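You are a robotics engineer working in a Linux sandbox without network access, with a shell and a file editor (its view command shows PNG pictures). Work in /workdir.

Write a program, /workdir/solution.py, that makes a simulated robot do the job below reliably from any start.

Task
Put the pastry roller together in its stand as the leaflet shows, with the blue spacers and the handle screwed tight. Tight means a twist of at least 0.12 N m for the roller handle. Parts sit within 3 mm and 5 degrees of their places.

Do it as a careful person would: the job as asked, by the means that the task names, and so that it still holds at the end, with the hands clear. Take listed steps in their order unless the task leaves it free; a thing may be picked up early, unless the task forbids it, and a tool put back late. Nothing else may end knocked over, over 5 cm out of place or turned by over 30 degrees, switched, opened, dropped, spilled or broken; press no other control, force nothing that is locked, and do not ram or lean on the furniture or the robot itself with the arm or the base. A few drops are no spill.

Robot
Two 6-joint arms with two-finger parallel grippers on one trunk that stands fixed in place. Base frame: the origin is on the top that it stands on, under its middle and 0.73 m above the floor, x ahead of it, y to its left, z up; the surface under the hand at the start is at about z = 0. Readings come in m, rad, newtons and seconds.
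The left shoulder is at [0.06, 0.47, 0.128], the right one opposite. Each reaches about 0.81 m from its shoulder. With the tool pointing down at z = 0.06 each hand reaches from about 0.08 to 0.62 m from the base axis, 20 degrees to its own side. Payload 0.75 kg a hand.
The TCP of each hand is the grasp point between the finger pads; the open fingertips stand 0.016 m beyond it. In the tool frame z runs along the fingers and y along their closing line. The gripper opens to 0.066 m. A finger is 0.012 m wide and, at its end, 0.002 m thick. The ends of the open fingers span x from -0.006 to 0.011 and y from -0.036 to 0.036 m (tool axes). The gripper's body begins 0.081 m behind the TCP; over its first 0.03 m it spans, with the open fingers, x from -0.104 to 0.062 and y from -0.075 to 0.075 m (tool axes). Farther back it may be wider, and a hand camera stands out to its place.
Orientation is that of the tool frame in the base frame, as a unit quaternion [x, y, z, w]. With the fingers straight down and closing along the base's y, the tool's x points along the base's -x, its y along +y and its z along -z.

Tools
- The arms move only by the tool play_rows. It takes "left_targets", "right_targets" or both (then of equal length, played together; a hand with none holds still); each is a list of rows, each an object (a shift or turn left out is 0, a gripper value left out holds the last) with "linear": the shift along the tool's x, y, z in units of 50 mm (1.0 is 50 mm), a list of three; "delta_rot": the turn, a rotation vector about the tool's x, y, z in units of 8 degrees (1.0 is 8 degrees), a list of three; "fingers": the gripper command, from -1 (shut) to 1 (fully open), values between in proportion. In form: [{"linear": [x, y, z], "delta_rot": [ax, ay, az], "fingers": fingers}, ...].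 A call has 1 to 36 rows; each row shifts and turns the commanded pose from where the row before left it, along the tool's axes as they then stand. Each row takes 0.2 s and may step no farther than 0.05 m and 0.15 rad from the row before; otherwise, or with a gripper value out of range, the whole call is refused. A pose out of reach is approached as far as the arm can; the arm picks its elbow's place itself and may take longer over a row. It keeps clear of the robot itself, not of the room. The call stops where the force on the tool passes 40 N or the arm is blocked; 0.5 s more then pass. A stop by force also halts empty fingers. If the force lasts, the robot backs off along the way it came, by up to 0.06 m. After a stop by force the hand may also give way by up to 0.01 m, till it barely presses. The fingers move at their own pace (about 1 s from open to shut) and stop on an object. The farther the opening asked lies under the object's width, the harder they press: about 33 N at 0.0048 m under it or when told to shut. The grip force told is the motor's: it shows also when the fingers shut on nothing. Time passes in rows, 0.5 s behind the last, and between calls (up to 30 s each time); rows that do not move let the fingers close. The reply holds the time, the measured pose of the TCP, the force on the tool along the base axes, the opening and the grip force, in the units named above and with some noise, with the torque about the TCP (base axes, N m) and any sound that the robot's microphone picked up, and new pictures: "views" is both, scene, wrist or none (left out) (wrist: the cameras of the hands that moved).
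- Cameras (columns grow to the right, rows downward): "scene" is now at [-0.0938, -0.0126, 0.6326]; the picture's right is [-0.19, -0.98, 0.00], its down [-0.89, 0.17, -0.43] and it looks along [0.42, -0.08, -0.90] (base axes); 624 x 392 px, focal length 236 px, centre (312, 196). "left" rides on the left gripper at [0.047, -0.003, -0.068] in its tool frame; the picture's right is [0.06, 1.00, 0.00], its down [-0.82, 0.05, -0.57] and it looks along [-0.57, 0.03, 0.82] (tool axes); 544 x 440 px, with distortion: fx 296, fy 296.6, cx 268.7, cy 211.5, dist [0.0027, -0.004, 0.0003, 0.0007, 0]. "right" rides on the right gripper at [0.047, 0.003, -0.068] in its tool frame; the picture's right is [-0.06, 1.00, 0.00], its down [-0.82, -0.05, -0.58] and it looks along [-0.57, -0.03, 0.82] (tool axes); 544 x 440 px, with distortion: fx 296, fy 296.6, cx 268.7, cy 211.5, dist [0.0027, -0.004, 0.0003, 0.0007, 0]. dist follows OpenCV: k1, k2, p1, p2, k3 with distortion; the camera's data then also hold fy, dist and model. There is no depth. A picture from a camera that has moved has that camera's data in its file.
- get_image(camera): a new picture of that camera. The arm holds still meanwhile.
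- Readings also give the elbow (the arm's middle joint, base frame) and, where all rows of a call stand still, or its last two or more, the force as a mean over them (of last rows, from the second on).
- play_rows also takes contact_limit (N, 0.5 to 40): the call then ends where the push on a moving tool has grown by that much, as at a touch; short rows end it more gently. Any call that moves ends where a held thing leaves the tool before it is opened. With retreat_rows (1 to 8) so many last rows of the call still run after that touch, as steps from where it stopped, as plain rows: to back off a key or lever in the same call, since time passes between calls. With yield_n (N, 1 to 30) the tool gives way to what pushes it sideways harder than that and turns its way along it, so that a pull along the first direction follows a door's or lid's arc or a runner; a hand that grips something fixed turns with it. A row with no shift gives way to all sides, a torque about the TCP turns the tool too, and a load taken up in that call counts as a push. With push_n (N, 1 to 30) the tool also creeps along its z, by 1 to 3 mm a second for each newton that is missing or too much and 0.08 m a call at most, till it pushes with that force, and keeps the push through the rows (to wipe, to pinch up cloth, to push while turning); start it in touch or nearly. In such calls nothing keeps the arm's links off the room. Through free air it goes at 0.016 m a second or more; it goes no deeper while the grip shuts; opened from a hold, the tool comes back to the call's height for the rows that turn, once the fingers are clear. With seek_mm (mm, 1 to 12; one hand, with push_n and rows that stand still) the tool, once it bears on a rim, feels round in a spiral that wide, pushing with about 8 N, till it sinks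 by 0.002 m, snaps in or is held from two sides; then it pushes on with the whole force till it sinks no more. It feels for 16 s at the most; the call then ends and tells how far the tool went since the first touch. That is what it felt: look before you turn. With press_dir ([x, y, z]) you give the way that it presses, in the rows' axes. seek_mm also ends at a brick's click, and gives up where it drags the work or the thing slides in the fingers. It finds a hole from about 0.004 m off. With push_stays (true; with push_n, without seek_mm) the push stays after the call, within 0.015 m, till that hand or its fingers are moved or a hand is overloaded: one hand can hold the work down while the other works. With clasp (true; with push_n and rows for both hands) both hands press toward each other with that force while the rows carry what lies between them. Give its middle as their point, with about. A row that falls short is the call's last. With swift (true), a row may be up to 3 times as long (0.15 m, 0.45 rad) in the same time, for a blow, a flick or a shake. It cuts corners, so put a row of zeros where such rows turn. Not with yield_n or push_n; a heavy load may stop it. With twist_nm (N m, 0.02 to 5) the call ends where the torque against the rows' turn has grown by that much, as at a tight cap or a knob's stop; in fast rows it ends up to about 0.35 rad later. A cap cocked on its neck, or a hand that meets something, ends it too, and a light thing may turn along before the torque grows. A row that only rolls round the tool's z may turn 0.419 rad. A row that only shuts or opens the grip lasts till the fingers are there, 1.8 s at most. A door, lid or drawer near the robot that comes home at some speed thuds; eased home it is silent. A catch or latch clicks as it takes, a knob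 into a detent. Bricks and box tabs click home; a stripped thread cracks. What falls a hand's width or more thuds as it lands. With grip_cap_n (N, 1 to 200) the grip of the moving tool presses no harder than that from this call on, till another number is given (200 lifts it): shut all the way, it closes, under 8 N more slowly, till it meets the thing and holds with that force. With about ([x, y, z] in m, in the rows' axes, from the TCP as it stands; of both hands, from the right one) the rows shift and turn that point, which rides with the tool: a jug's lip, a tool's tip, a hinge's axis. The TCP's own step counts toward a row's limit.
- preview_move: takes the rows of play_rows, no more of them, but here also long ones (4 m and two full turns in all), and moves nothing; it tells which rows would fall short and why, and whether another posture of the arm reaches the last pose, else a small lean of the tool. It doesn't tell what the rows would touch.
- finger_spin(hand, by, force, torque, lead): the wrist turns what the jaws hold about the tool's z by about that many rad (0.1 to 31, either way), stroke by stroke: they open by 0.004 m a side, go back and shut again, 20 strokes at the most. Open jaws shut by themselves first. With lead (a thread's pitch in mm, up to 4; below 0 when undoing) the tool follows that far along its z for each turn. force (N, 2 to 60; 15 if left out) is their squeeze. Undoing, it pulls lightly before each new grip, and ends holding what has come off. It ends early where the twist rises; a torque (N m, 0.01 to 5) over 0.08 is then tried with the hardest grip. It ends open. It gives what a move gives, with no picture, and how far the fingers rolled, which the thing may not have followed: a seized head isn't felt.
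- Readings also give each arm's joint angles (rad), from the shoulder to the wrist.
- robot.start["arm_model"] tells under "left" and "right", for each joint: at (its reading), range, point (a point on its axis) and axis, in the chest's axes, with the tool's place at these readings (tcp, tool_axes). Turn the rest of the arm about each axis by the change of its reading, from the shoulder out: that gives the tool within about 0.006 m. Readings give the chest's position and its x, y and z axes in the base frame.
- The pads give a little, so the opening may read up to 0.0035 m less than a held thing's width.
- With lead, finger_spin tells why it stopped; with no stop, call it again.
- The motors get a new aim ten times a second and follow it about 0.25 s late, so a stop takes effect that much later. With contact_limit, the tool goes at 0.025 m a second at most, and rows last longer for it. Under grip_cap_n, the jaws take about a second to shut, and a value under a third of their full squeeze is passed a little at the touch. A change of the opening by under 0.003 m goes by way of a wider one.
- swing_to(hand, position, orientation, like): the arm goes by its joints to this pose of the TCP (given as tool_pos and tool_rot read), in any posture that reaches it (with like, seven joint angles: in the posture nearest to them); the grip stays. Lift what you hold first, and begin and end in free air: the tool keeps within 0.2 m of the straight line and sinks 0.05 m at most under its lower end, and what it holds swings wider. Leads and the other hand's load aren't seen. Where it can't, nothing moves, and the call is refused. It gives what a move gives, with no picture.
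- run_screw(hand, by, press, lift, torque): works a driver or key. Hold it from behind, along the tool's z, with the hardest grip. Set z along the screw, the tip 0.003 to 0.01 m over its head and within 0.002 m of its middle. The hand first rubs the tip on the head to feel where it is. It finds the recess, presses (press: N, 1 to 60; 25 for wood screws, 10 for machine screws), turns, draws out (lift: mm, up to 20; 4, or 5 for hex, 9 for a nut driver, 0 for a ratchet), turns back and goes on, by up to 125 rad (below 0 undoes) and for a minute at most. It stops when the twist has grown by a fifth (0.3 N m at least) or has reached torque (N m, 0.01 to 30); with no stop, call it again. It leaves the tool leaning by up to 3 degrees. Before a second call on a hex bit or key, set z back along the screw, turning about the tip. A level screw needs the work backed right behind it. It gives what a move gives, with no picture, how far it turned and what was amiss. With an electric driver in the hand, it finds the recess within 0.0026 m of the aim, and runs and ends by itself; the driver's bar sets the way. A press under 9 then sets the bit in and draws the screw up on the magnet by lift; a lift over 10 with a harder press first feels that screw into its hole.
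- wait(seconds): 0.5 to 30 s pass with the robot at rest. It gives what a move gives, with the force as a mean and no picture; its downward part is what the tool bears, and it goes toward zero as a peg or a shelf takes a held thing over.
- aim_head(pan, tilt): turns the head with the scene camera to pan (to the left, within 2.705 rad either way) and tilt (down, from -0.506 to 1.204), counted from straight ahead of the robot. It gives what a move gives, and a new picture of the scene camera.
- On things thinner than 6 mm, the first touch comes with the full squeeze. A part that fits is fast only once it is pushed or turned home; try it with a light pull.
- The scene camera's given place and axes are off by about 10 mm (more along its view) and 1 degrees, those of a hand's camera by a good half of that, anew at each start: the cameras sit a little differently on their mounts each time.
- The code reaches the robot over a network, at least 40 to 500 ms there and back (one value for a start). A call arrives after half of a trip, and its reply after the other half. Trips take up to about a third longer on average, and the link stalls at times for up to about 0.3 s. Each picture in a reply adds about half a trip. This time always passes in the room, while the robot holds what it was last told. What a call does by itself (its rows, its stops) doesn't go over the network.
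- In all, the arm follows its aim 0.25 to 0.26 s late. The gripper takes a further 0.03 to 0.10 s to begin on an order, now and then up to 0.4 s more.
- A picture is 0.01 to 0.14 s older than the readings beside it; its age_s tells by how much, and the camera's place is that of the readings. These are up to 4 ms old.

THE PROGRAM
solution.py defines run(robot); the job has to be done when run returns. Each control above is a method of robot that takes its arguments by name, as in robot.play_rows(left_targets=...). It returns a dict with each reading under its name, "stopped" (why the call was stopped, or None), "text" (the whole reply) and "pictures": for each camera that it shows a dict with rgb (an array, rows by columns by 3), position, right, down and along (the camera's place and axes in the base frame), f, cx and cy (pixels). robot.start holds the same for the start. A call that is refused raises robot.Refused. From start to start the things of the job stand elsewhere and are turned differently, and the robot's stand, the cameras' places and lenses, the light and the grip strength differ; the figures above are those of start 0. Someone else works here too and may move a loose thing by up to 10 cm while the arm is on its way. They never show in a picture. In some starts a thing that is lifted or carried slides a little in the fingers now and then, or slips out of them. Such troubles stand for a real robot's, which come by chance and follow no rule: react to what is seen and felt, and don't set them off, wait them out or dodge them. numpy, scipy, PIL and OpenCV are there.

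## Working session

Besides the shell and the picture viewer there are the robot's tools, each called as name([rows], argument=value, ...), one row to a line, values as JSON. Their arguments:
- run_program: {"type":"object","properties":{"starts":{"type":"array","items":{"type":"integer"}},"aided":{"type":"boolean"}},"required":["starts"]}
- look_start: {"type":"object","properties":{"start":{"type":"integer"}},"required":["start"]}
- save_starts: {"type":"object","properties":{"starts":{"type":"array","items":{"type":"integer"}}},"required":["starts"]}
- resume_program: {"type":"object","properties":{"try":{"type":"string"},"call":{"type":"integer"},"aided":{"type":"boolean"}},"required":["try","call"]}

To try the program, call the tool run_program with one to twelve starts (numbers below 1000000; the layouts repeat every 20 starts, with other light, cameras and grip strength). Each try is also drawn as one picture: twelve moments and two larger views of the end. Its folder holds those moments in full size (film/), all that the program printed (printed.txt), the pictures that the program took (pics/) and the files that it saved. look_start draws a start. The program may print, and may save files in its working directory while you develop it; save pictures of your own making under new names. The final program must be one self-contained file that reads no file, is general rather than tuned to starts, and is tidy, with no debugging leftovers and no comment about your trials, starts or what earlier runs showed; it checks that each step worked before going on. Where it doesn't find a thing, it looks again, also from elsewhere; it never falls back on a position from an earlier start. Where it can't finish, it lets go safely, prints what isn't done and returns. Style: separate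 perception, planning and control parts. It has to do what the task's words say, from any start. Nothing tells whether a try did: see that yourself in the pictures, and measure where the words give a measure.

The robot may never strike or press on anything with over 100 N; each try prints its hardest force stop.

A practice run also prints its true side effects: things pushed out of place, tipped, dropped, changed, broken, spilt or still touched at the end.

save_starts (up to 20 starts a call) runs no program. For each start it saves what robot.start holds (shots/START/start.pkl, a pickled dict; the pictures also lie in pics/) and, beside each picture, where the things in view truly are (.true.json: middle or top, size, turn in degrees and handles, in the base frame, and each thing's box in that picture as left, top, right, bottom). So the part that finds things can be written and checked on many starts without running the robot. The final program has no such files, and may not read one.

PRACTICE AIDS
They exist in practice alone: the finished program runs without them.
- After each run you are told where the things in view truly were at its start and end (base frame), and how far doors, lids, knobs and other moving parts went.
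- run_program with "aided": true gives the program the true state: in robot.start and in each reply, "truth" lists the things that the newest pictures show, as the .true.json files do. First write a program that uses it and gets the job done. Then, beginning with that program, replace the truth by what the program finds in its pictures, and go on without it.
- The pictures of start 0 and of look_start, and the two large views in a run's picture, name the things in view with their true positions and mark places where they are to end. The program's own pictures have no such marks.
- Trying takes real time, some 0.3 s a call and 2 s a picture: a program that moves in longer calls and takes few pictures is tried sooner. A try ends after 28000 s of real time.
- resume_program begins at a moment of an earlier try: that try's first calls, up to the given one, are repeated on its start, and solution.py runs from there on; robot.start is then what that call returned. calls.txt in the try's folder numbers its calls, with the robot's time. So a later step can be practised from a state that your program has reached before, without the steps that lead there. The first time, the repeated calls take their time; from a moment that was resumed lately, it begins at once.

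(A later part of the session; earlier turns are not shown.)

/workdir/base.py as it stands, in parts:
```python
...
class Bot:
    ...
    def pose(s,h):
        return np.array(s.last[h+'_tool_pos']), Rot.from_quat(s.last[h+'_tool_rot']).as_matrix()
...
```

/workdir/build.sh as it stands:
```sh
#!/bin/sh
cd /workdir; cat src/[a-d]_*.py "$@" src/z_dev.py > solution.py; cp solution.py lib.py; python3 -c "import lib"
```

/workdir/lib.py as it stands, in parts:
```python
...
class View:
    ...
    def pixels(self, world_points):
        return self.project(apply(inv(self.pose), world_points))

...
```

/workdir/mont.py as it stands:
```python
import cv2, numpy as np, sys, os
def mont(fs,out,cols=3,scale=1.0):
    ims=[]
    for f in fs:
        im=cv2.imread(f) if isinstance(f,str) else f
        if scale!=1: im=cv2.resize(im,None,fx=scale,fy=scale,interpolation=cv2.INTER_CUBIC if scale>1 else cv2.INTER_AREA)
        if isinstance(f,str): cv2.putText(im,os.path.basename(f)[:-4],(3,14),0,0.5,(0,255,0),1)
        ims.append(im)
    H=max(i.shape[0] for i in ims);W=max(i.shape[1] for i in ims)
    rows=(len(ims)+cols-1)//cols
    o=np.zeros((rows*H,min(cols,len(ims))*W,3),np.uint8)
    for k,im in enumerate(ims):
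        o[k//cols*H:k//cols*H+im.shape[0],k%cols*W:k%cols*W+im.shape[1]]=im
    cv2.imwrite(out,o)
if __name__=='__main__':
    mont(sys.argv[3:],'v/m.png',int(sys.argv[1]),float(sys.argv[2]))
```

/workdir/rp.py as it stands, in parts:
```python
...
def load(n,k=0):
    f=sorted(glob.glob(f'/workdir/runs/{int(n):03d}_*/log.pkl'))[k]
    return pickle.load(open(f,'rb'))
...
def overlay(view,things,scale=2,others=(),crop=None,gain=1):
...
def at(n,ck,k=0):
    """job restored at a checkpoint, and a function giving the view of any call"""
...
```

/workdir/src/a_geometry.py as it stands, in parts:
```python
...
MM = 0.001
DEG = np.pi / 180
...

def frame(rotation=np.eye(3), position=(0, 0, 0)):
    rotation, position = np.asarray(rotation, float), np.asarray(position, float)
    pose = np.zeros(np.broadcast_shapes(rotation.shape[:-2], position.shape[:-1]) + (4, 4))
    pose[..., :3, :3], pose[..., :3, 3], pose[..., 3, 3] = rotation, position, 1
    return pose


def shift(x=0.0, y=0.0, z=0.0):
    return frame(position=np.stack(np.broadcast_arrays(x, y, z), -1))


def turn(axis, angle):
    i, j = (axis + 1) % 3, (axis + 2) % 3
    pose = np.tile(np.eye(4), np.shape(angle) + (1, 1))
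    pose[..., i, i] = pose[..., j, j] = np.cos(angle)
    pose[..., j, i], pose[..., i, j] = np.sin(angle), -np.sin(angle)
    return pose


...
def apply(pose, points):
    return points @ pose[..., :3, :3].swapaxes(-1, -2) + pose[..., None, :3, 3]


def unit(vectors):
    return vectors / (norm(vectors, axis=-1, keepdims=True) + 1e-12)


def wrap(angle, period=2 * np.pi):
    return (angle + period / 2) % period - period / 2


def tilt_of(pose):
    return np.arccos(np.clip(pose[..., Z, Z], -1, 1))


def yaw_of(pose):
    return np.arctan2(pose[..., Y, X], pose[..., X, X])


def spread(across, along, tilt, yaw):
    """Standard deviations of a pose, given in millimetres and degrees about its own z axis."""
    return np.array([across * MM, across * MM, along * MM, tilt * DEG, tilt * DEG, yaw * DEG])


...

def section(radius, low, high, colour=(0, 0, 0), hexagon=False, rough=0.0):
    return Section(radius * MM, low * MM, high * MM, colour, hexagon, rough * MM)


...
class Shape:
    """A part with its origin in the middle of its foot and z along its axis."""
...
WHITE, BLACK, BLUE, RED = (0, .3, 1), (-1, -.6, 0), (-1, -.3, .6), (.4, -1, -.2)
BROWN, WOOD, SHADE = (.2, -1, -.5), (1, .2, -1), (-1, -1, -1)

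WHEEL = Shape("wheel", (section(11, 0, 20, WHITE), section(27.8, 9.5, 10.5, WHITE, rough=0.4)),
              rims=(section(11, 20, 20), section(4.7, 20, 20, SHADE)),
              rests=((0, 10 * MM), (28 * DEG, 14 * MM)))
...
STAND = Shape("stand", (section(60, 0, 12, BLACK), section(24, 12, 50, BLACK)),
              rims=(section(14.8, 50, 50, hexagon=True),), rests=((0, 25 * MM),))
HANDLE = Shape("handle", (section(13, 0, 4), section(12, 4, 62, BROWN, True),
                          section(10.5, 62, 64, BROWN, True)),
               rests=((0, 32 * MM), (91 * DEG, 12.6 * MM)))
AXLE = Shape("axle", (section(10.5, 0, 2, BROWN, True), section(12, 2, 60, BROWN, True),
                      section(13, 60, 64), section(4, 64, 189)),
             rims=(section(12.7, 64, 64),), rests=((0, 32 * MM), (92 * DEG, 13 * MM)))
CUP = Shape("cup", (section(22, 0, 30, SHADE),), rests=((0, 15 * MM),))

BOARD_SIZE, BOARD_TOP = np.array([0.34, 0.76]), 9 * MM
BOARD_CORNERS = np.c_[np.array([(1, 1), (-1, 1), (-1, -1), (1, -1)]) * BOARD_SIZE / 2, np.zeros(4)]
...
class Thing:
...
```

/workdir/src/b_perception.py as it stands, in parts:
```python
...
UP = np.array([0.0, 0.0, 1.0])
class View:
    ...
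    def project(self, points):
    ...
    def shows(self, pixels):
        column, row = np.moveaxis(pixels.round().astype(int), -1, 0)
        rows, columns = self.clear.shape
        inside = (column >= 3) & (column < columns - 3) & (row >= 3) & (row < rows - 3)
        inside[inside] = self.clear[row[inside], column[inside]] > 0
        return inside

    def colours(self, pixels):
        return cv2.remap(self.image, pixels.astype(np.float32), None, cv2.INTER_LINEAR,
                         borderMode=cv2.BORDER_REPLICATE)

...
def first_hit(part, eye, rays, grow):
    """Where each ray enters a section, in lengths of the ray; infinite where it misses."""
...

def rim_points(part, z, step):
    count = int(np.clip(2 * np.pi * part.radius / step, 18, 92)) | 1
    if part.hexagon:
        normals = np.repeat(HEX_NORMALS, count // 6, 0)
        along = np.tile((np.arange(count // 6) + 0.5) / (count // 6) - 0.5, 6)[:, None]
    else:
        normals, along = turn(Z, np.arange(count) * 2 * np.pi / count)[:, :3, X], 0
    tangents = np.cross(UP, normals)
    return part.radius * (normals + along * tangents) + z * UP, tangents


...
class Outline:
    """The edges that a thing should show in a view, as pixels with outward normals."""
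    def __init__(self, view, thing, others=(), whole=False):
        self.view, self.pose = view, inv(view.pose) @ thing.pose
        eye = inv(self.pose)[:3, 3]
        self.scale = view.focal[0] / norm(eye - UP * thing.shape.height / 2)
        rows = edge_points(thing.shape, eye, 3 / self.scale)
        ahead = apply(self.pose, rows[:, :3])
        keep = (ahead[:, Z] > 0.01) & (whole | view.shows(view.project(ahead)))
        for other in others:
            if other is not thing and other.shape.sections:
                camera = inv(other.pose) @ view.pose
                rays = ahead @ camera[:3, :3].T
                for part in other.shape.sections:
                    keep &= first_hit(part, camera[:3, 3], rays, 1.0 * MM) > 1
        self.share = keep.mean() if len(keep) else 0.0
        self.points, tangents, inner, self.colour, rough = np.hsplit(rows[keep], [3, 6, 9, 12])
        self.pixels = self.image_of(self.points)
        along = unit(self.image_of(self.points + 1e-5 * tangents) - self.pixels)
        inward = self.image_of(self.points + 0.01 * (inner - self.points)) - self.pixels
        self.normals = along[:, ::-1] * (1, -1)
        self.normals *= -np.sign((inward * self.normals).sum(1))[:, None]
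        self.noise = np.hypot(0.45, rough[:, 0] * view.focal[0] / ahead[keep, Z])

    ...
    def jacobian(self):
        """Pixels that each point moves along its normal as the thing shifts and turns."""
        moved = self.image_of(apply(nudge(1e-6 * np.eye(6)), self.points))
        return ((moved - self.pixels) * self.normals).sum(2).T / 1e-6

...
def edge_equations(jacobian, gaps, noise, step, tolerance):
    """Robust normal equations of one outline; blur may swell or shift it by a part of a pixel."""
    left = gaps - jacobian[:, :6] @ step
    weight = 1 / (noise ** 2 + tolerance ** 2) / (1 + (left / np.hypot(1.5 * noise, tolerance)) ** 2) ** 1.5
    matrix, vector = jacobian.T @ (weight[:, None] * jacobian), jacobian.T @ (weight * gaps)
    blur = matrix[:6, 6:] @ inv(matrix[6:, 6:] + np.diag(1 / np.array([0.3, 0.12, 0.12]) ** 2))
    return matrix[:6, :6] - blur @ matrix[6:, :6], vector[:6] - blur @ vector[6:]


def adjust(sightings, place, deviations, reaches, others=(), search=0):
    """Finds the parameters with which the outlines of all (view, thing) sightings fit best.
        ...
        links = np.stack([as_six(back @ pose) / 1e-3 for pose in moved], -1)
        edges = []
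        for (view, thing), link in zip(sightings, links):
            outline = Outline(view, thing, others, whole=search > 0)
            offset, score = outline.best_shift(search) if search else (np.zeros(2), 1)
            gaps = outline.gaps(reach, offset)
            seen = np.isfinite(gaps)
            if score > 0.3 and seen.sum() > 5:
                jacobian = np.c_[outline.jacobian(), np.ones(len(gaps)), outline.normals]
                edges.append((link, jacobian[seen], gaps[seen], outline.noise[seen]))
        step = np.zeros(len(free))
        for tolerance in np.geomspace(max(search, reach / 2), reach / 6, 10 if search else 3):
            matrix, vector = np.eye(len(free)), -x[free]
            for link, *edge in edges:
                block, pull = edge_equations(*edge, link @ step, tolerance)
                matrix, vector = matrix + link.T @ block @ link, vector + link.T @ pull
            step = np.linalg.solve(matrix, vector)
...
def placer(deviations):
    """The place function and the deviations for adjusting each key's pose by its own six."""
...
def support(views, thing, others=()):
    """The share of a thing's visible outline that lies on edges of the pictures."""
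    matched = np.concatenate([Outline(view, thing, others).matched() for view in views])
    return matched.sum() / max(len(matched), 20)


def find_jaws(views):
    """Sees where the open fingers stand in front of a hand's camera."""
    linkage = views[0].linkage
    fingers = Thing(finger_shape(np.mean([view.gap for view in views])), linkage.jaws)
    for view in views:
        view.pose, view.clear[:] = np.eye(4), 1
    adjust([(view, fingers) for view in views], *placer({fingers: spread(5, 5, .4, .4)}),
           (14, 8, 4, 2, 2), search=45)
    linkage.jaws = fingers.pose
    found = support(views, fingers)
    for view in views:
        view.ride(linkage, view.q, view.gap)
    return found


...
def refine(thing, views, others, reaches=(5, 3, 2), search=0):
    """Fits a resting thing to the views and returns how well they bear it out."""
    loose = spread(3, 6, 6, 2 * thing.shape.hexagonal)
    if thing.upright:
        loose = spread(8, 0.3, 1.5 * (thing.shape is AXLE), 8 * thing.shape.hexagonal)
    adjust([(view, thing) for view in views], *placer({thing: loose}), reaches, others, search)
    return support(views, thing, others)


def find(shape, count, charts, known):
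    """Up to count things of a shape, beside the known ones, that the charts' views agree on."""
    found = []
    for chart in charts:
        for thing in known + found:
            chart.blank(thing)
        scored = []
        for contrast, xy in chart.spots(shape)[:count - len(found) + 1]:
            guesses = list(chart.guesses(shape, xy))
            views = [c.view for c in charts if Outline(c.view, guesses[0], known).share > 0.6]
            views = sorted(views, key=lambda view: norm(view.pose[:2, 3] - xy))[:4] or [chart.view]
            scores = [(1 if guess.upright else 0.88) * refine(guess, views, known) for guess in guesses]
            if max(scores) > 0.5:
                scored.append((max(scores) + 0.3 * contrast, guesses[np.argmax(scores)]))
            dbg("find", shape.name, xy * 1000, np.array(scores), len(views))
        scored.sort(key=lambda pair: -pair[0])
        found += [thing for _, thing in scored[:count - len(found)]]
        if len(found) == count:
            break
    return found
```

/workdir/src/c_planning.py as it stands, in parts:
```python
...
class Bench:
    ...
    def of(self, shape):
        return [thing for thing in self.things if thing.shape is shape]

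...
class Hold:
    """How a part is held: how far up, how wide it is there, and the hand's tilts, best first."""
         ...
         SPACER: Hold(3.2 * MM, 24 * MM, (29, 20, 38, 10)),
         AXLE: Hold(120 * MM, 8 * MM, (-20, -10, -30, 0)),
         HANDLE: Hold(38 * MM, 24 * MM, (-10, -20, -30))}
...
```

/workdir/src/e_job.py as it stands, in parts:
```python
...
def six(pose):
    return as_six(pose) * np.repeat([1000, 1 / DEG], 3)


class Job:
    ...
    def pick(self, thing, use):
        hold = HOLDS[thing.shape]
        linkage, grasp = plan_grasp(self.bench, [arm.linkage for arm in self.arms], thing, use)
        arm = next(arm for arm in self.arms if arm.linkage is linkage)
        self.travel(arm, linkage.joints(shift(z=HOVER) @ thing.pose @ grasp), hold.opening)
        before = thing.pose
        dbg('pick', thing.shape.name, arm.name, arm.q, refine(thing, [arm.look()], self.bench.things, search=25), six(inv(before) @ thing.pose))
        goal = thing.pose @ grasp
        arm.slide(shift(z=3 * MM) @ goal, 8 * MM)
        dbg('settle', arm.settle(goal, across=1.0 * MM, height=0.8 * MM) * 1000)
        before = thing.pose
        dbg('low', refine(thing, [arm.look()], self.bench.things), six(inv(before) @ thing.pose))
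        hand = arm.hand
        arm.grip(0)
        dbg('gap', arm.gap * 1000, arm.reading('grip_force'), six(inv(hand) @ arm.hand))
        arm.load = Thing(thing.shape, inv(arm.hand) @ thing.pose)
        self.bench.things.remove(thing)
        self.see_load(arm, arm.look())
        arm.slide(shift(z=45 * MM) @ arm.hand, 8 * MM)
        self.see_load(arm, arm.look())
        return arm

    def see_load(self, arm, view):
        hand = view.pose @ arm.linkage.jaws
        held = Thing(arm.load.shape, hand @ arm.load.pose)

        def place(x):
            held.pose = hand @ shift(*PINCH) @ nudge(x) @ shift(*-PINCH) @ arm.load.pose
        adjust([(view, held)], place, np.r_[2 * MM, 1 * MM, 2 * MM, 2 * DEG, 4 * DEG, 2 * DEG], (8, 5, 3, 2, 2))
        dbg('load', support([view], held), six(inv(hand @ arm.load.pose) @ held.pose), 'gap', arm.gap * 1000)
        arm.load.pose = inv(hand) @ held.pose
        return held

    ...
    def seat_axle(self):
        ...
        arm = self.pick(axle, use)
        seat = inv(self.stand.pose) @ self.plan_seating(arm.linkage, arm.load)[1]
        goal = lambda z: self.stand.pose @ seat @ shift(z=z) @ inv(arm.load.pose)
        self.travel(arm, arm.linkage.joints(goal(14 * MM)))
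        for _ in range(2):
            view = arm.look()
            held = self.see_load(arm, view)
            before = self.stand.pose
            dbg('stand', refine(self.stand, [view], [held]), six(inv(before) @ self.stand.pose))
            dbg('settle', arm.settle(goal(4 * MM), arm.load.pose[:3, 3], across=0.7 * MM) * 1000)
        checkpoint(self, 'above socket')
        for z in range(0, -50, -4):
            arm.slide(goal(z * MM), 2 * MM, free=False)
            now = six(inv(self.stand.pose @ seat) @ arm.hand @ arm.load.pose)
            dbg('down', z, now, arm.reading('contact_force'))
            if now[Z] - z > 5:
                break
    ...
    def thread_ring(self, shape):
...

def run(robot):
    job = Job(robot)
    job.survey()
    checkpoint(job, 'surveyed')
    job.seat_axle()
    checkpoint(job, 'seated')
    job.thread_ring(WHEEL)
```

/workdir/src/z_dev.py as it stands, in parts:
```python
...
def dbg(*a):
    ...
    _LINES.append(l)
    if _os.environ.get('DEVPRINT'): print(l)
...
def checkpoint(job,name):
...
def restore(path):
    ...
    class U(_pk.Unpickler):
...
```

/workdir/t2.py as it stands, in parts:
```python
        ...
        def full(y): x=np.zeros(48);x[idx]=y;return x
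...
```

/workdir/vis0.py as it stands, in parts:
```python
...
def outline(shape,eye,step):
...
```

View /workdir/v/a.png

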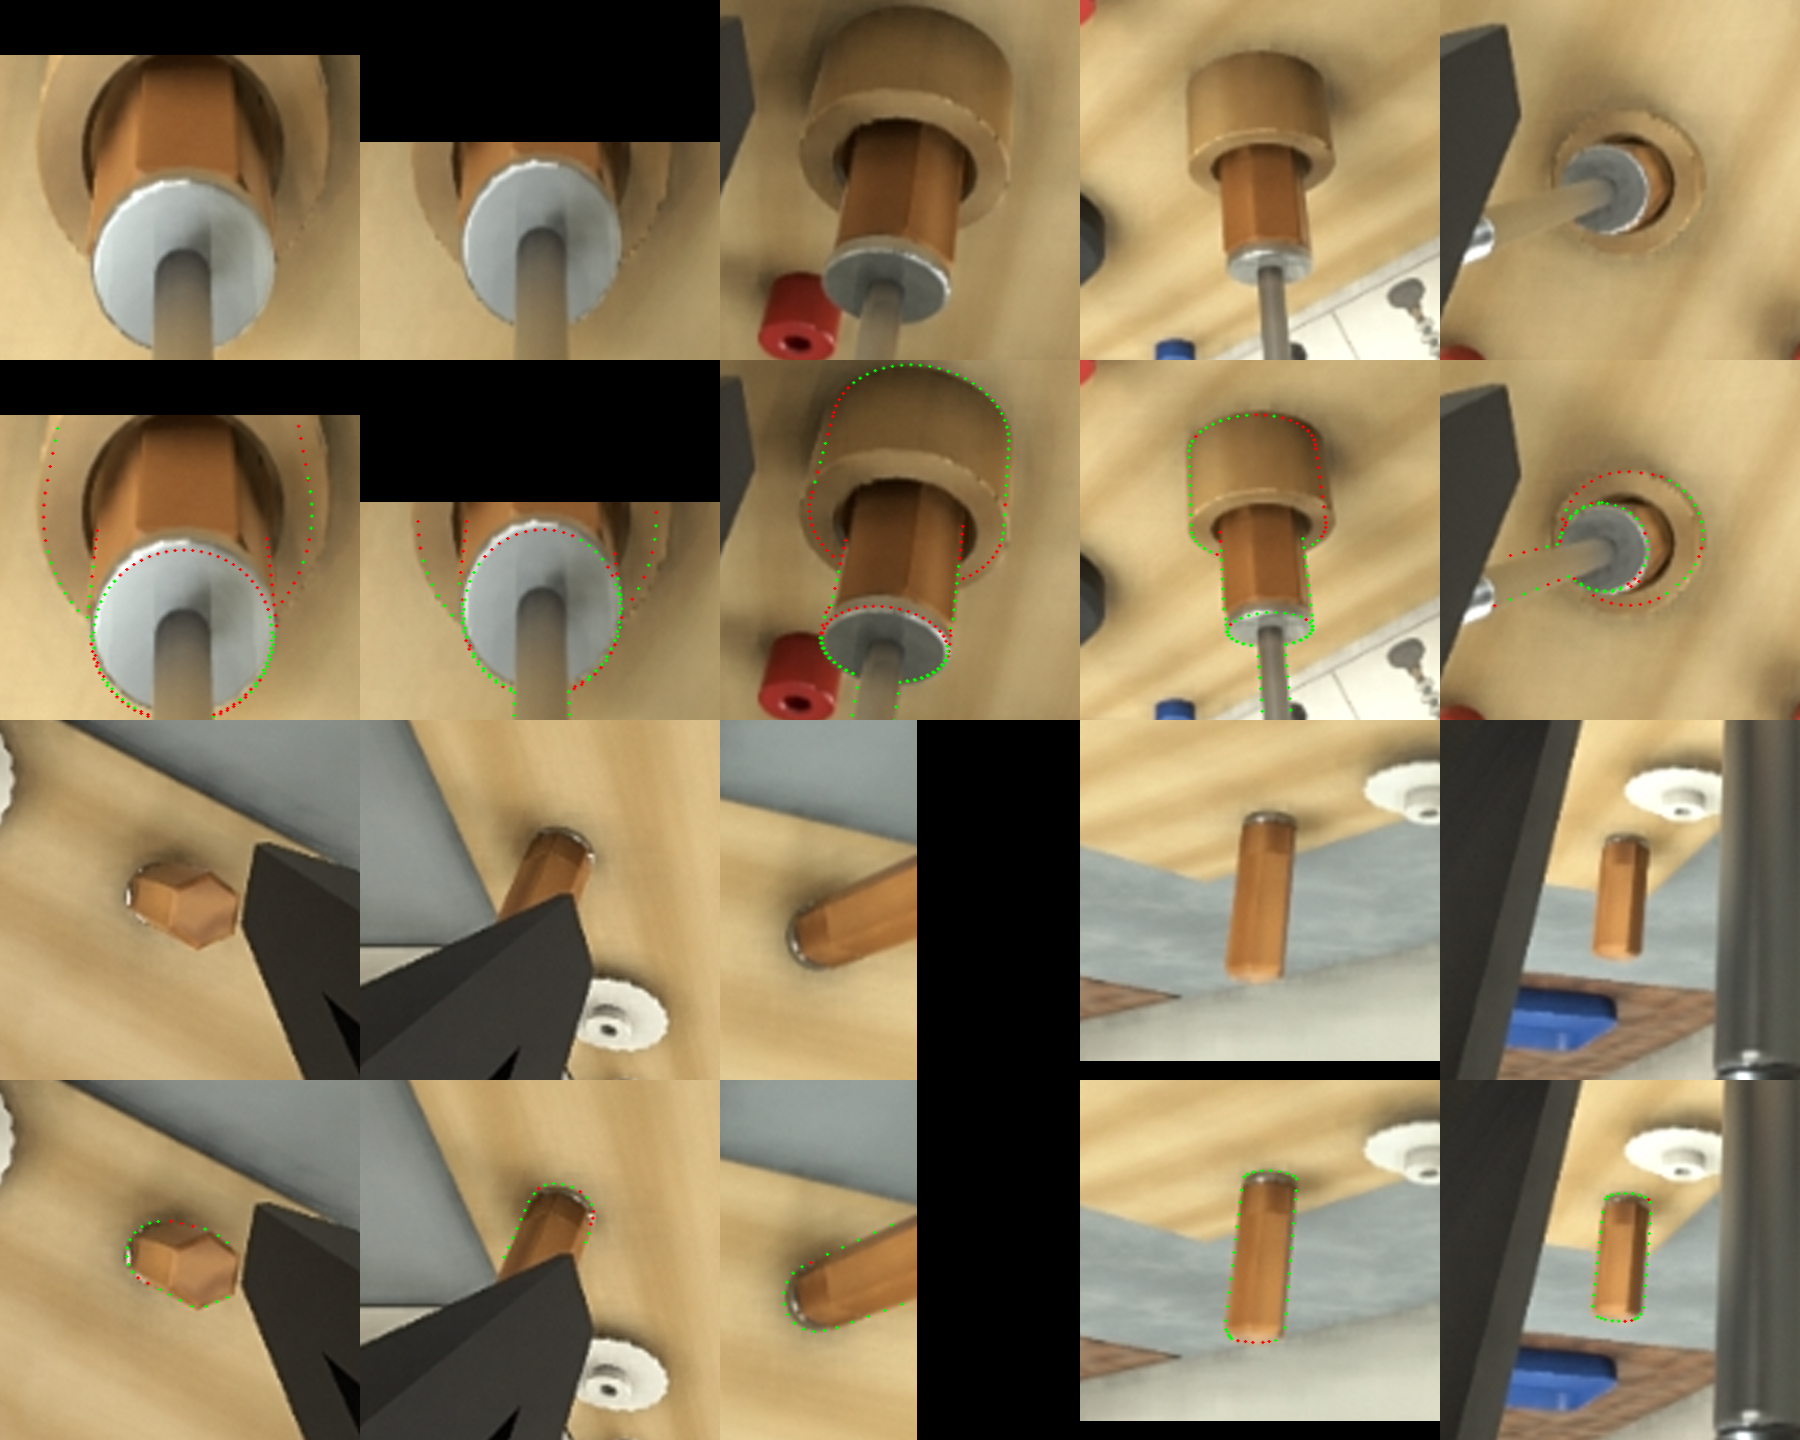

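```bash
cd /workdir; python3 - <<'E'
s=open('src/a_geometry.py').read()
s=s.replace("BROWN, WOOD, SHADE = (.2, -1, -.5), (1, .2, -1), (-1, -1, -1)","BROWN, WOOD, METAL, SHADE = (.5, -1, -.5), (1, .2, -1), (-.7, .1, 1), (-1, -1, -1)")
s=s.replace("""section(13, 60, 64), section(4, 64, 189)),
             rims=(section(12.7, 64, 64),),""","""section(13, 60, 63.6, METAL), section(4, 63.6, 189)),
             rims=(section(13, 60.3, 60.3, METAL),),""")
s=s.replace("section(22, 0, 30, SHADE)","section(23.3, 0, 30, SHADE)")
open('src/a_geometry.py','w').write(s)
s=open('src/b_perception.py').read()
s=s.replace('''        for other in others:
            if other is not thing and other.shape.sections:
                camera = inv(other.pose) @ view.pose
                rays = ahead @ camera[:3, :3].T
                for part in other.shape.sections:
                    keep &= first_hit(part, camera[:3, 3], rays, 1.0 * MM) > 1
''','''        keep &= unhidden(view, ahead, [other for other in others if other is not thing], MM)
''')
s=s.replace('''def rim_points(''','''def unhidden(view, points, things, grow):
    """Which points, given in the camera's frame, have none of the things in front of them."""
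    free = np.ones(len(points), bool)
    for thing in things:
        camera = inv(thing.pose) @ view.pose
        for part in thing.shape.sections:
            free &= first_hit(part, camera[:3, 3], points @ camera[:3, :3].T, grow) > 1
    return free


def rim_points(''')
s=s.replace('''def find_jaws(''','''def find_flats(thing, views, others=()):
    """Turns a six-sided thing so that its corners lie where the shading of its faces changes."""
    part = max(thing.shape.sections, key=lambda part: part.hexagon * (part.high - part.low))
    corners = turn(Z, (np.arange(360) + 30) * DEG)
    heights = np.linspace(part.low + 2 * MM, part.high - 3 * MM, 24)[:, None] * UP
    ridge = heights + (part.radius / np.cos(30 * DEG), 0, 0)
    evidence = np.zeros(60)
    for view in views:
        poses = inv(view.pose) @ thing.pose @ corners
        points = apply(poses, ridge + (MM, 0, 0))
        seen = (unit(points) * poses[:, None, :3, X]).sum(2) < -0.6 * norm(np.cross(unit(points), poses[0, :3, Z]), axis=2)
        seen &= view.shows(view.project(points))
        seen[seen] = unhidden(view, points[seen], [thing, *others], 0.5 * MM)
        pixel = norm(points.mean((0, 1))) / view.focal[0]
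        left, right = (np.log(view.colours(view.project(apply(poses, ridge + step))).sum(2) + 10)
                       for step in np.array([(-0.8, 1.4, 0), (-0.8, -1.4, 0)]) * pixel)
        change = np.abs(((left - right) * seen).sum(1)) / (seen.sum(1) + 4)
        evidence += change.reshape(6, 60).sum(0) * MM / pixel
    evidence = sum(weight * np.roll(evidence, step) for step, weight in enumerate((1, 2, 3, 2, 1), -2))
    thing.pose = thing.pose @ turn(Z, wrap(evidence.argmax(), 60) * DEG)
    return evidence


def find_jaws(''')
open('src/b_perception.py','w').write(s)
E
./build.sh src/e_job.py
cat > o7.py <<'E'
from rp import *
job,view,log=at(7,49);b=job.bench
ax=b.of(AXLE)[0];h=b.of(HANDLE)[0]
V=[view(i) for i in range(8,59) if log[i][2].get('pictures')]
print(refine(b.of(CUP)[0],V,b.things),six(b.of(CUP)[0].pose))
for t,y in((ax,-70),(h,170)):
    t.pose=shift(*t.pose[:2,3],.009)@turn(Z,y*DEG)
    vs=sorted([v for v in V if Outline(v,t,b.things).share>.3],key=lambda v:norm(v.pose[:3,3]-t.pose[:3,3]))
    adjust([(v,t) for v in vs],*placer({t:spread(3,3,1,0)}),(4,3,2,2),b.things);P=t.pose;print(six(P),support(vs,t,b.things))
    for v in [[v] for v in vs]+[vs]:
        t.pose=P;e=find_flats(t,v,b.things);k=e.argmax();print(wrap(k,60),e.max().round(2),np.roll(e,-k)[10:50].max().round(2),end=' | ')
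    print()
job,view,log=at(7,73);a=job.arms[0];ims=[]
for i in(60,62,64,70,77):
    v=view(i);y=[t['yaw'] for t in log[i][2]['truth'] if 'axle' in t['name']][0]
    t=Thing(AXLE,v.pose@a.linkage.jaws@a.load.pose)
    for _ in range(2):
        e=find_flats(t,[v]);adjust([(v,t)],*placer({t:spread(5,3,2,0)}),(6,3,2,2))
    k=e.argmax();print(i,wrap(yaw_of(t.pose)/DEG-y,60),e.max(),np.roll(e,-k)[10:50].max(),t.middle*1000,tilt_of(t.pose)/DEG,support([v],t))
    ims.append(overlay(v,[t],3,(),(275,220,110,440)))
mont(ims,'v/a.png',5,1)
E
python3 o7.py
```

```text
0.758095238095238 [339.58 144.44   9.19   0.     0.     0.  ]
[339.19 145.52   9.73   0.25   0.22 -70.  ] 0.7860300618921309
-1.0 5.0 1.67 | 1.0 0.43 0.07 | -1.0 2.58 1.53 | -2.0 1.69 0.66 | 2.0 0.78 0.61 | 0.0 1.46 0.7 | 14.0 0.96 0.45 | -3.0 2.07 0.73 | -11.0 1.65 1.36 | 0.0 1.59 0.84 | -2.0 1.23 0.82 | -4.0 1.7 1.07 | -6.0 1.32 1.09 | -1.0 20.32 9.42 | 
[ 436.44 -283.15    8.85   -0.27    0.35  170.  ] 0.9074074074074074
0.0 2.74 0.86 | -2.0 2.82 1.43 | -2.0 1.2 0.45 | 13.0 0.42 0.35 | -2.0 2.12 1.48 | 0.0 1.24 0.97 | -3.0 1.21 0.97 | -1.0 11.51 5.81 | 
60 -1.3937739167518686 5.668456067803126 1.1190580750082164 [340.67 141.69 100.48] 0.9994219471915144 0.6547619047619048
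62 1.8371066787416197 4.6039880756012606 1.5760052419519288 [340.37 143.13 145.97] 0.641760294786476 0.8148148148148148
64 0.5714194922552309 3.211345635981843 1.2642817320413404 [291.66  -7.16 158.98] 1.901853330166472 0.7034883720930233
70 1.0592047712734711 2.4669369480261913 1.2996634114205647 [291.71  -8.28 152.14] 1.231562137557595 0.6588235294117647
77 -1.6629648304539444 2.207955708122957 1.3572212590940111 [292.23  -8.46 144.24] 0.8214653982446676 0.7204968944099379
```

View /workdir/v/a.png

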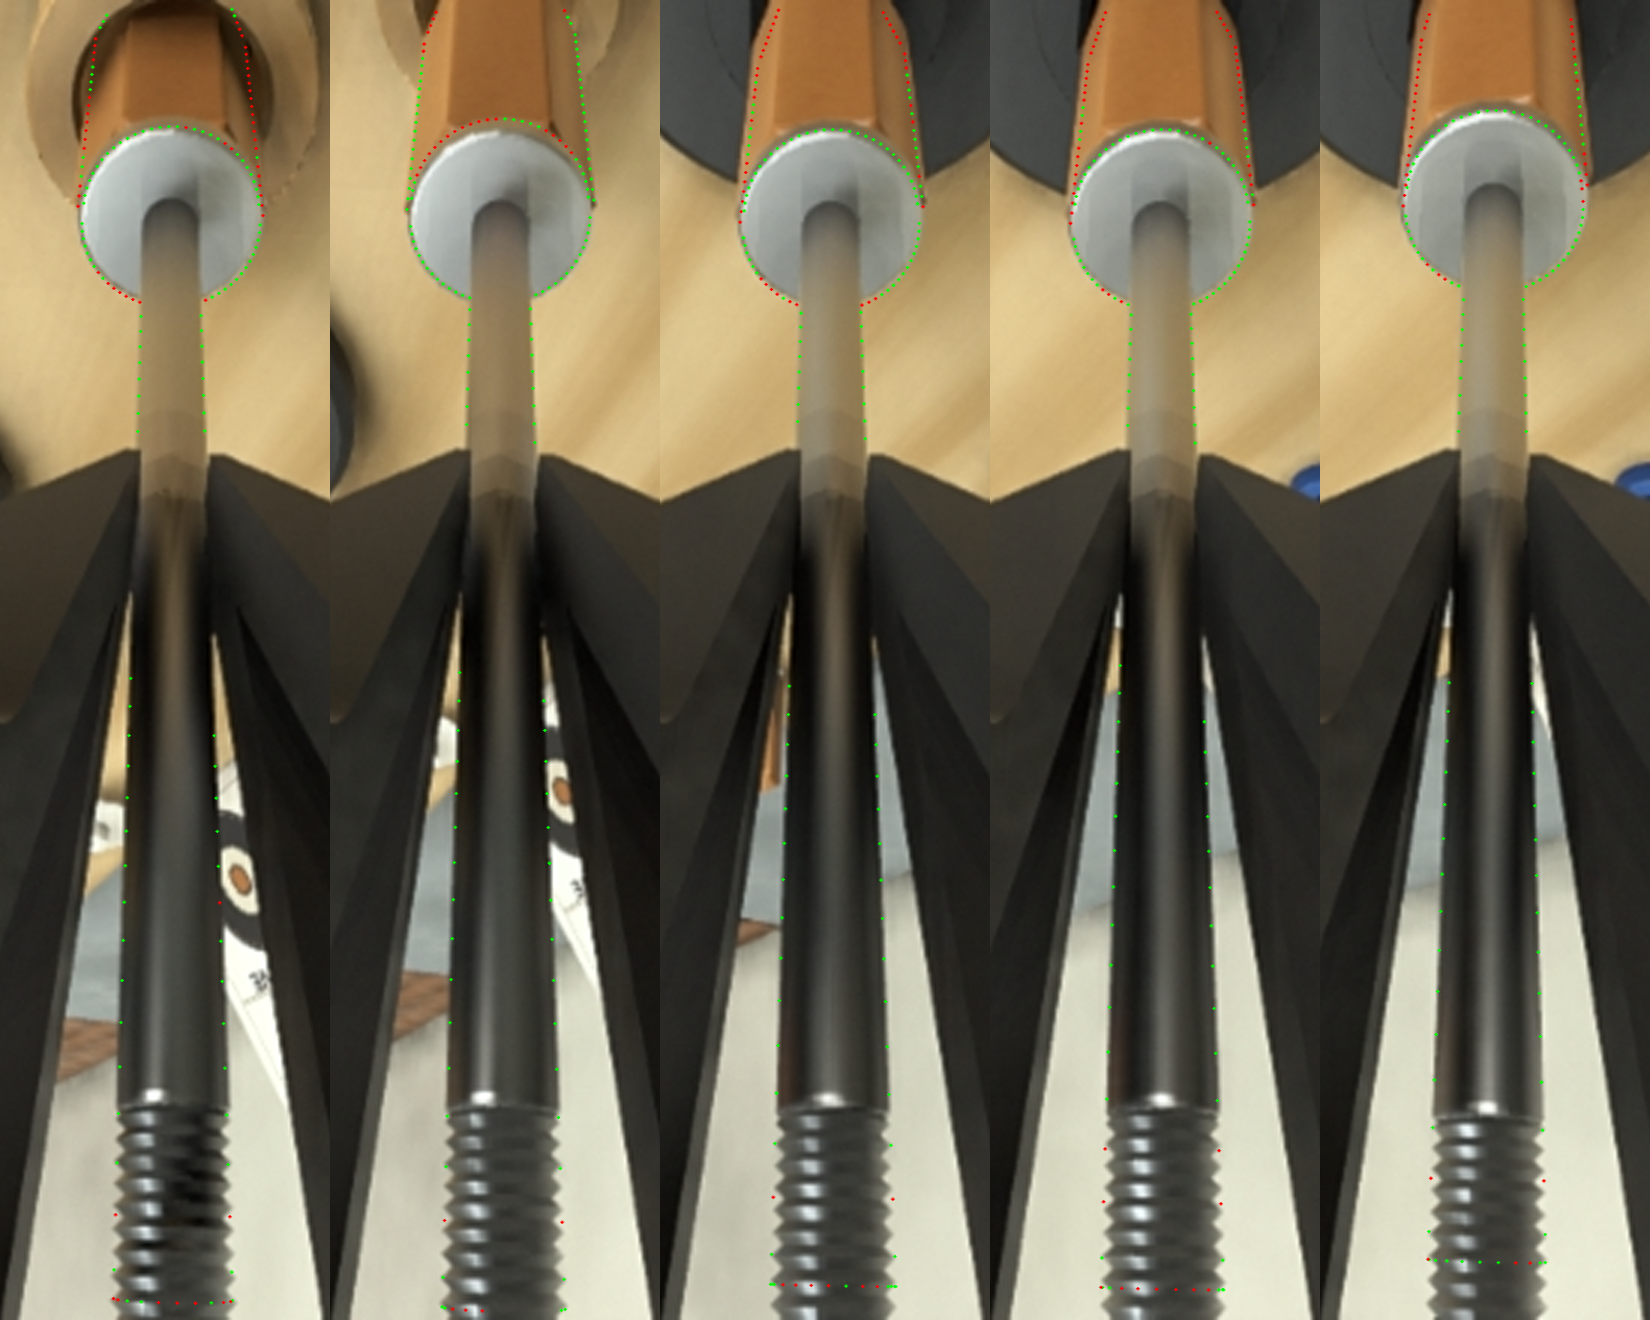

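```bash
cd /workdir; cat >> rp.py <<'E'
def unroll(v,pose,z0,z1,half=18,s=10):
    """picture resampled on the plane through the axis that faces the camera; mm grid ticks"""
    eye=(inv(pose)@v.pose)[:3,3];u=unit(np.cross(UP,eye))
    a,z=np.meshgrid(np.arange(-half,half,1/s),np.arange(z1,z0,-1/s))
    P=apply(pose,(a[...,None]*u+z[...,None]*UP)*MM)
    im=cv2.remap(np.ascontiguousarray(v.rgb[...,::-1]),v.pixels(P).astype(np.float32),None,cv2.INTER_CUBIC)
    for k in range(z0,z1):
        y=int((z1-k)*s);cv2.line(im,(0,y),(14 if k%5==0 else 6,y),(255,0,0),1)
        if k%5==0: cv2.putText(im,str(k),(14,y+4),0,.35,(255,0,0),1)
    for k in range(-half,half):
        x=int((k+half)*s);cv2.line(im,(x,0),(x,14 if k%5==0 else 6),(255,0,0),1)
    def circ(r,h,col=(0,255,0)):
        t=np.arange(0,360,8)*DEG;p=np.c_[r*np.cos(t),r*np.sin(t),np.full(len(t),h)]*MM;n=np.cross(u,UP)
        p=eye+(p-eye)*(-(eye@n)/((p-eye)@n))[:,None]
        for q in p/MM: cv2.circle(im,(int((q@u+half)*s),int((z1-q[2])*s)),1,col,-1)
    return im,circ
E
cat > o7.py <<'E'
from rp import *
job,view,log=at(7,49);b=job.bench
ax=b.of(AXLE)[0];ax.pose=shift(.3396,.1447,.009)
V=[view(i) for i in range(8,59) if log[i][2].get('pictures')]
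vs=sorted([v for v in V if Outline(v,ax,b.things).share>.5],key=lambda v:norm(v.pose[:3,3]-ax.pose[:3,3]))[:4]
ims=[]
for v in vs:
    im,c=unroll(v,ax.pose,30,95,20,10);c(13,64);c(13,60,(0,0,255));c(4,64);ims.append(im)
for v in vs:
    im,c=unroll(v,ax.pose,160,200,20,10);c(4,174);c(3.3,189);ims.append(im)
mont(ims,'v/a.png',4,1)
E
python3 o7.py
```

```text
(no output)
```

View /workdir/v/a.png

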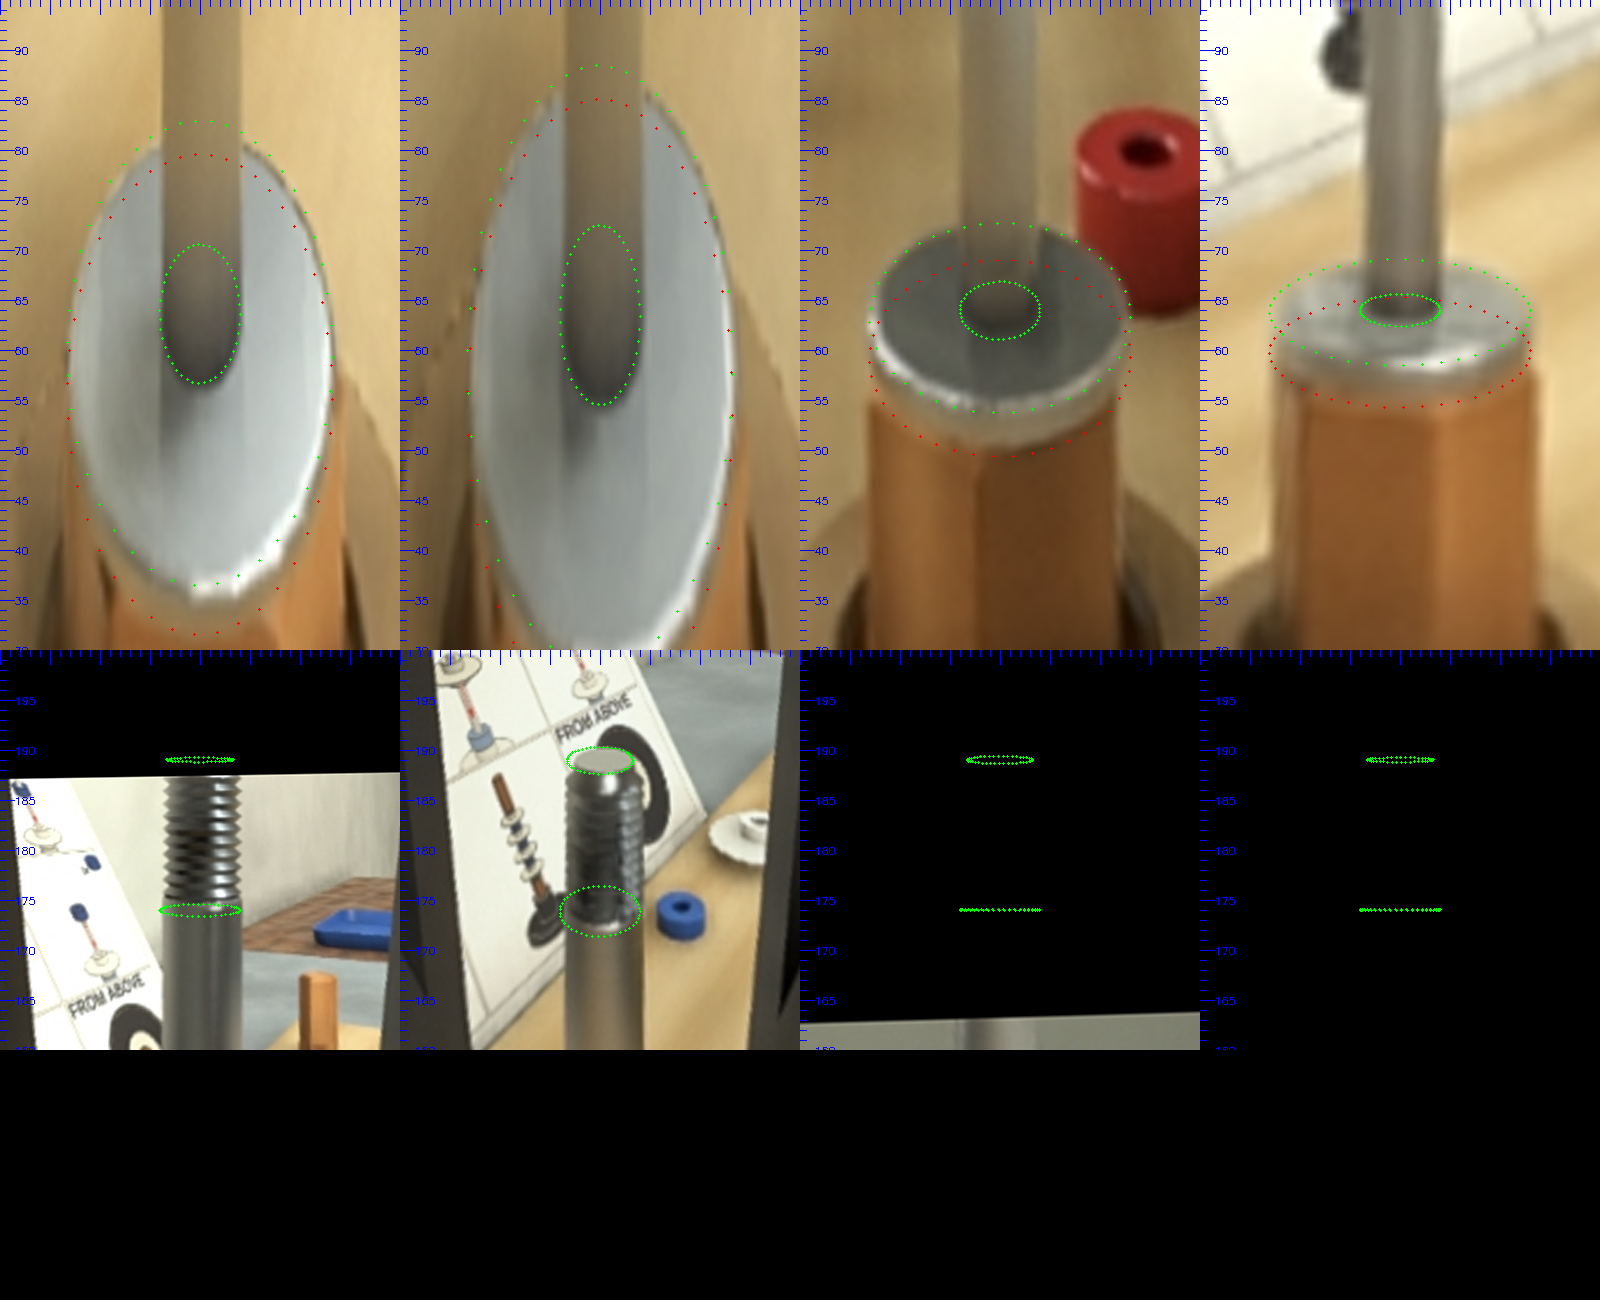

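```bash
cd /workdir; python3 - <<'E'
import re
s=open('src/a_geometry.py').read()
s=s.replace("SHADE = (.5, -1, -.5),","SHADE = (.85, -1, -.2),")
a=s.index('AXLE = Shape');b=s.index('CUP = ')
s=s[:a]+'''AXLE = Shape("axle", (section(10.5, 0, 2, BROWN, True), section(12, 2, 60, BROWN, True),
                      section(13, 62.6, 63.2, METAL), section(4, 60, 174),
                      section(3.75, 174, 188, rough=0.2), section(2.9, 188, 189)),
             rims=(section(13, 63.2, 63.2, METAL), section(2.9, 189, 189)),
             rests=((0, 32 * MM), (92 * DEG, 13 * MM)))
'''+s[b:]
s=s.replace("hexagon=False, rough=0.0):","hexagon=False, rough=0.1):")
open('src/a_geometry.py','w').write(s)
s=open('src/b_perception.py').read()
s=s.replace("def find_flats(thing, views, others=()):","def find_flats(thing, views, others=(), doubt=np.inf):")
s=s.replace("""    thing.pose = thing.pose @ turn(Z, wrap(evidence.argmax(), 60) * DEG)
    return evidence
""","""    turns = wrap(np.arange(60), 60) * DEG
    thing.pose = thing.pose @ turn(Z, turns[(evidence / (1 + (turns / doubt) ** 2)).argmax()])
""")
s=s.replace("np.c_[outline.jacobian(), np.ones(len(gaps)), outline.normals]","np.c_[outline.jacobian(), np.full(len(gaps), swell), 0.12 * outline.normals]")
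s=s.replace("                jacobian = np.c_","                swell = np.hypot(0.3, 0.1 * MM * outline.scale)\n                jacobian = np.c_")
s=s.replace("np.diag(1 / np.array([0.3, 0.12, 0.12]) ** 2)","np.eye(3)")
s=s.replace("""    adjust([(view, thing) for view in views], *placer({thing: loose}), reaches, others, search)
    return support""","""    adjust([(view, thing) for view in views], *placer({thing: loose}), reaches, others, search)
    if thing.upright and thing.shape in (AXLE, HANDLE):
        find_flats(thing, views, others)
        adjust([(view, thing) for view in views], *placer({thing: spread(1, 0, 0, 0)}), (2,), others)
    return support""")
s=s.replace("8 * thing.shape.hexagonal)","8 * (thing.shape is STAND))").replace("2 * thing.shape.hexagonal)","0)")
s=s.replace("norm(view.pose[:2, 3] - xy))[:4]","norm(view.pose[:3, 3] - np.r_[xy, 0]))[:6]")
open('src/b_perception.py','w').write(s)
s=open('src/c_planning.py').read()
s=s.replace("Hold(120 * MM, 8 * MM, (-20, -10, -30, 0))","Hold(76 * MM, 8 * MM, (-27, -35))")
open('src/c_planning.py','w').write(s)
s=open('src/e_job.py').read()
s=s.replace("np.r_[2 * MM, 1 * MM, 2 * MM, 2 * DEG, 4 * DEG, 2 * DEG], (8, 5, 3, 2, 2))","np.r_[1 * MM, 0.7 * MM, 1 * MM, 1 * DEG, 1.5 * DEG, 1 * DEG], (8, 5, 3, 2, 2))\n        if held.shape is AXLE:\n            find_flats(held, [view], doubt=12 * DEG)")
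s=s.replace("dbg('stand', refine(self.stand, [view], [held]),","adjust([(view, self.stand)], *placer({self.stand: spread(1, 0, 0, 0)}), (4, 2, 2), [held])\n            dbg('stand', support([view], self.stand, [held]),")
a=s.index("def run(robot):")
s=s[:a]
open('src/e_job.py','w').write(s)
E
cat > x1.py <<'E'
def run(robot):
    job = restore('/workdir/runs/007_start6/ck_49.pkl')
    job.seat_axle()
    checkpoint(job, 'seated')
    job.thread_ring(WHEEL)
E
sed -i 's/\[a-d\]/[a-e]/' build.sh; ./build.sh x1.py; sed -n 48,52p runs/007*/calls.txt | cut -c1-100
python3 - <<'E'
from rp import *
job,view,log=at(7,49)
try: job.seat_axle()
except Stop as e: print(e)
E
```

```text
48 151.5 s play_rows
49 152.3 s play_rows
50 165.9 s play_rows
51 166.7 s play_rows
52 168.8 s play_rows
[51] pick axle left [-0.82 -0.    1.78 -0.11  1.05  0.32] 0.89 [ 0.11  0.66  0.31 -0.31  0.08 24.  ]
diverged at 58: play_rows vs play_rows
```

```bash
cd /workdir; python3 - <<'E'
s=open('src/e_job.py').read()
s=s.replace("        goal = thing.pose @ grasp\n","        if thing.shape is not HANDLE:\n            grasp = turn(Z, yaw_of(inv(thing.pose) @ before)) @ grasp\n        goal = thing.pose @ grasp\n")
open('src/e_job.py','w').write(s)
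E
./build.sh x1.py
```

```text
(no output)
```

resume_program(try="007_start6", call=49, aided=true)

```text
start 6: the program ran to its end; ended at 262 s after 54 calls; force stops 0; side effects: roller wheel2 is still touched; picture: runs/008_start6/film.png
truly, at the start (base frame, m): roller axle middle [0.33, 0.15, 0.103], turned -70.0 degrees; fluted wheel middle [0.132, -0.196, 0.019], turned 99.0 degrees; blue spacer middle [0.438, -0.095, 0.014], turned 61.0 degrees; fluted wheel middle [0.244, -0.3, 0.019], turned 173.0 degrees; blue spacer middle [0.182, 0.269, 0.014], turned -152.0 degrees; fluted wheel middle [0.16, -0.009, 0.019], turned 41.0 degrees; blue spacer middle [0.146, 0.105, 0.014], turned 136.0 degrees; fluted wheel middle [0.427, -0.177, 0.019], turned 179.0 degrees; roller handle middle [0.426, -0.278, 0.041], turned 170.0 degrees; roller stand middle [0.28, 0.0, 0.034], turned -90.0 degrees; red spacer middle [0.24, 0.183, 0.019], turned -90.0 degrees; roller board middle [0.3, 0.0, 0.02], turned -90.0 degrees; red spacer middle [0.36, 0.245, 0.019], turned -90.0 degrees; red spacer middle [0.27, 0.3, 0.019], turned -90.0 degrees; roller leaflet middle [0.57, 0.0, 0.133], turned -90.0 degrees
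truly, at the end (base frame, m): roller axle middle [0.28, 0.0, 0.119], turned -30.0 degrees; fluted wheel middle [0.132, -0.196, 0.019], turned 99.0 degrees; blue spacer middle [0.438, -0.095, 0.014], turned 61.0 degrees; fluted wheel middle [0.244, -0.3, 0.019], turned 173.0 degrees; blue spacer middle [0.182, 0.269, 0.014], turned -152.0 degrees; fluted wheel middle [0.311, 0.028, 0.227], turned -41.0 degrees; blue spacer middle [0.146, 0.105, 0.014], turned 136.0 degrees; fluted wheel middle [0.427, -0.177, 0.019], turned 179.0 degrees; roller handle middle [0.426, -0.278, 0.041], turned 170.0 degrees; roller stand middle [0.28, 0.0, 0.034], turned -90.0 degrees; roller board middle [0.3, 0.0, 0.02], turned -90.0 degrees; red spacer middle [0.24, 0.183, 0.019], turned -90.0 degrees; roller leaflet middle [0.57, 0.0, 0.133], turned -90.0 degrees; red spacer middle [0.27, 0.3, 0.019], turned -90.0 degrees; red spacer middle [0.36, 0.245, 0.019], turned -90.0 degrees
real 175 s, cpu 3 s
```

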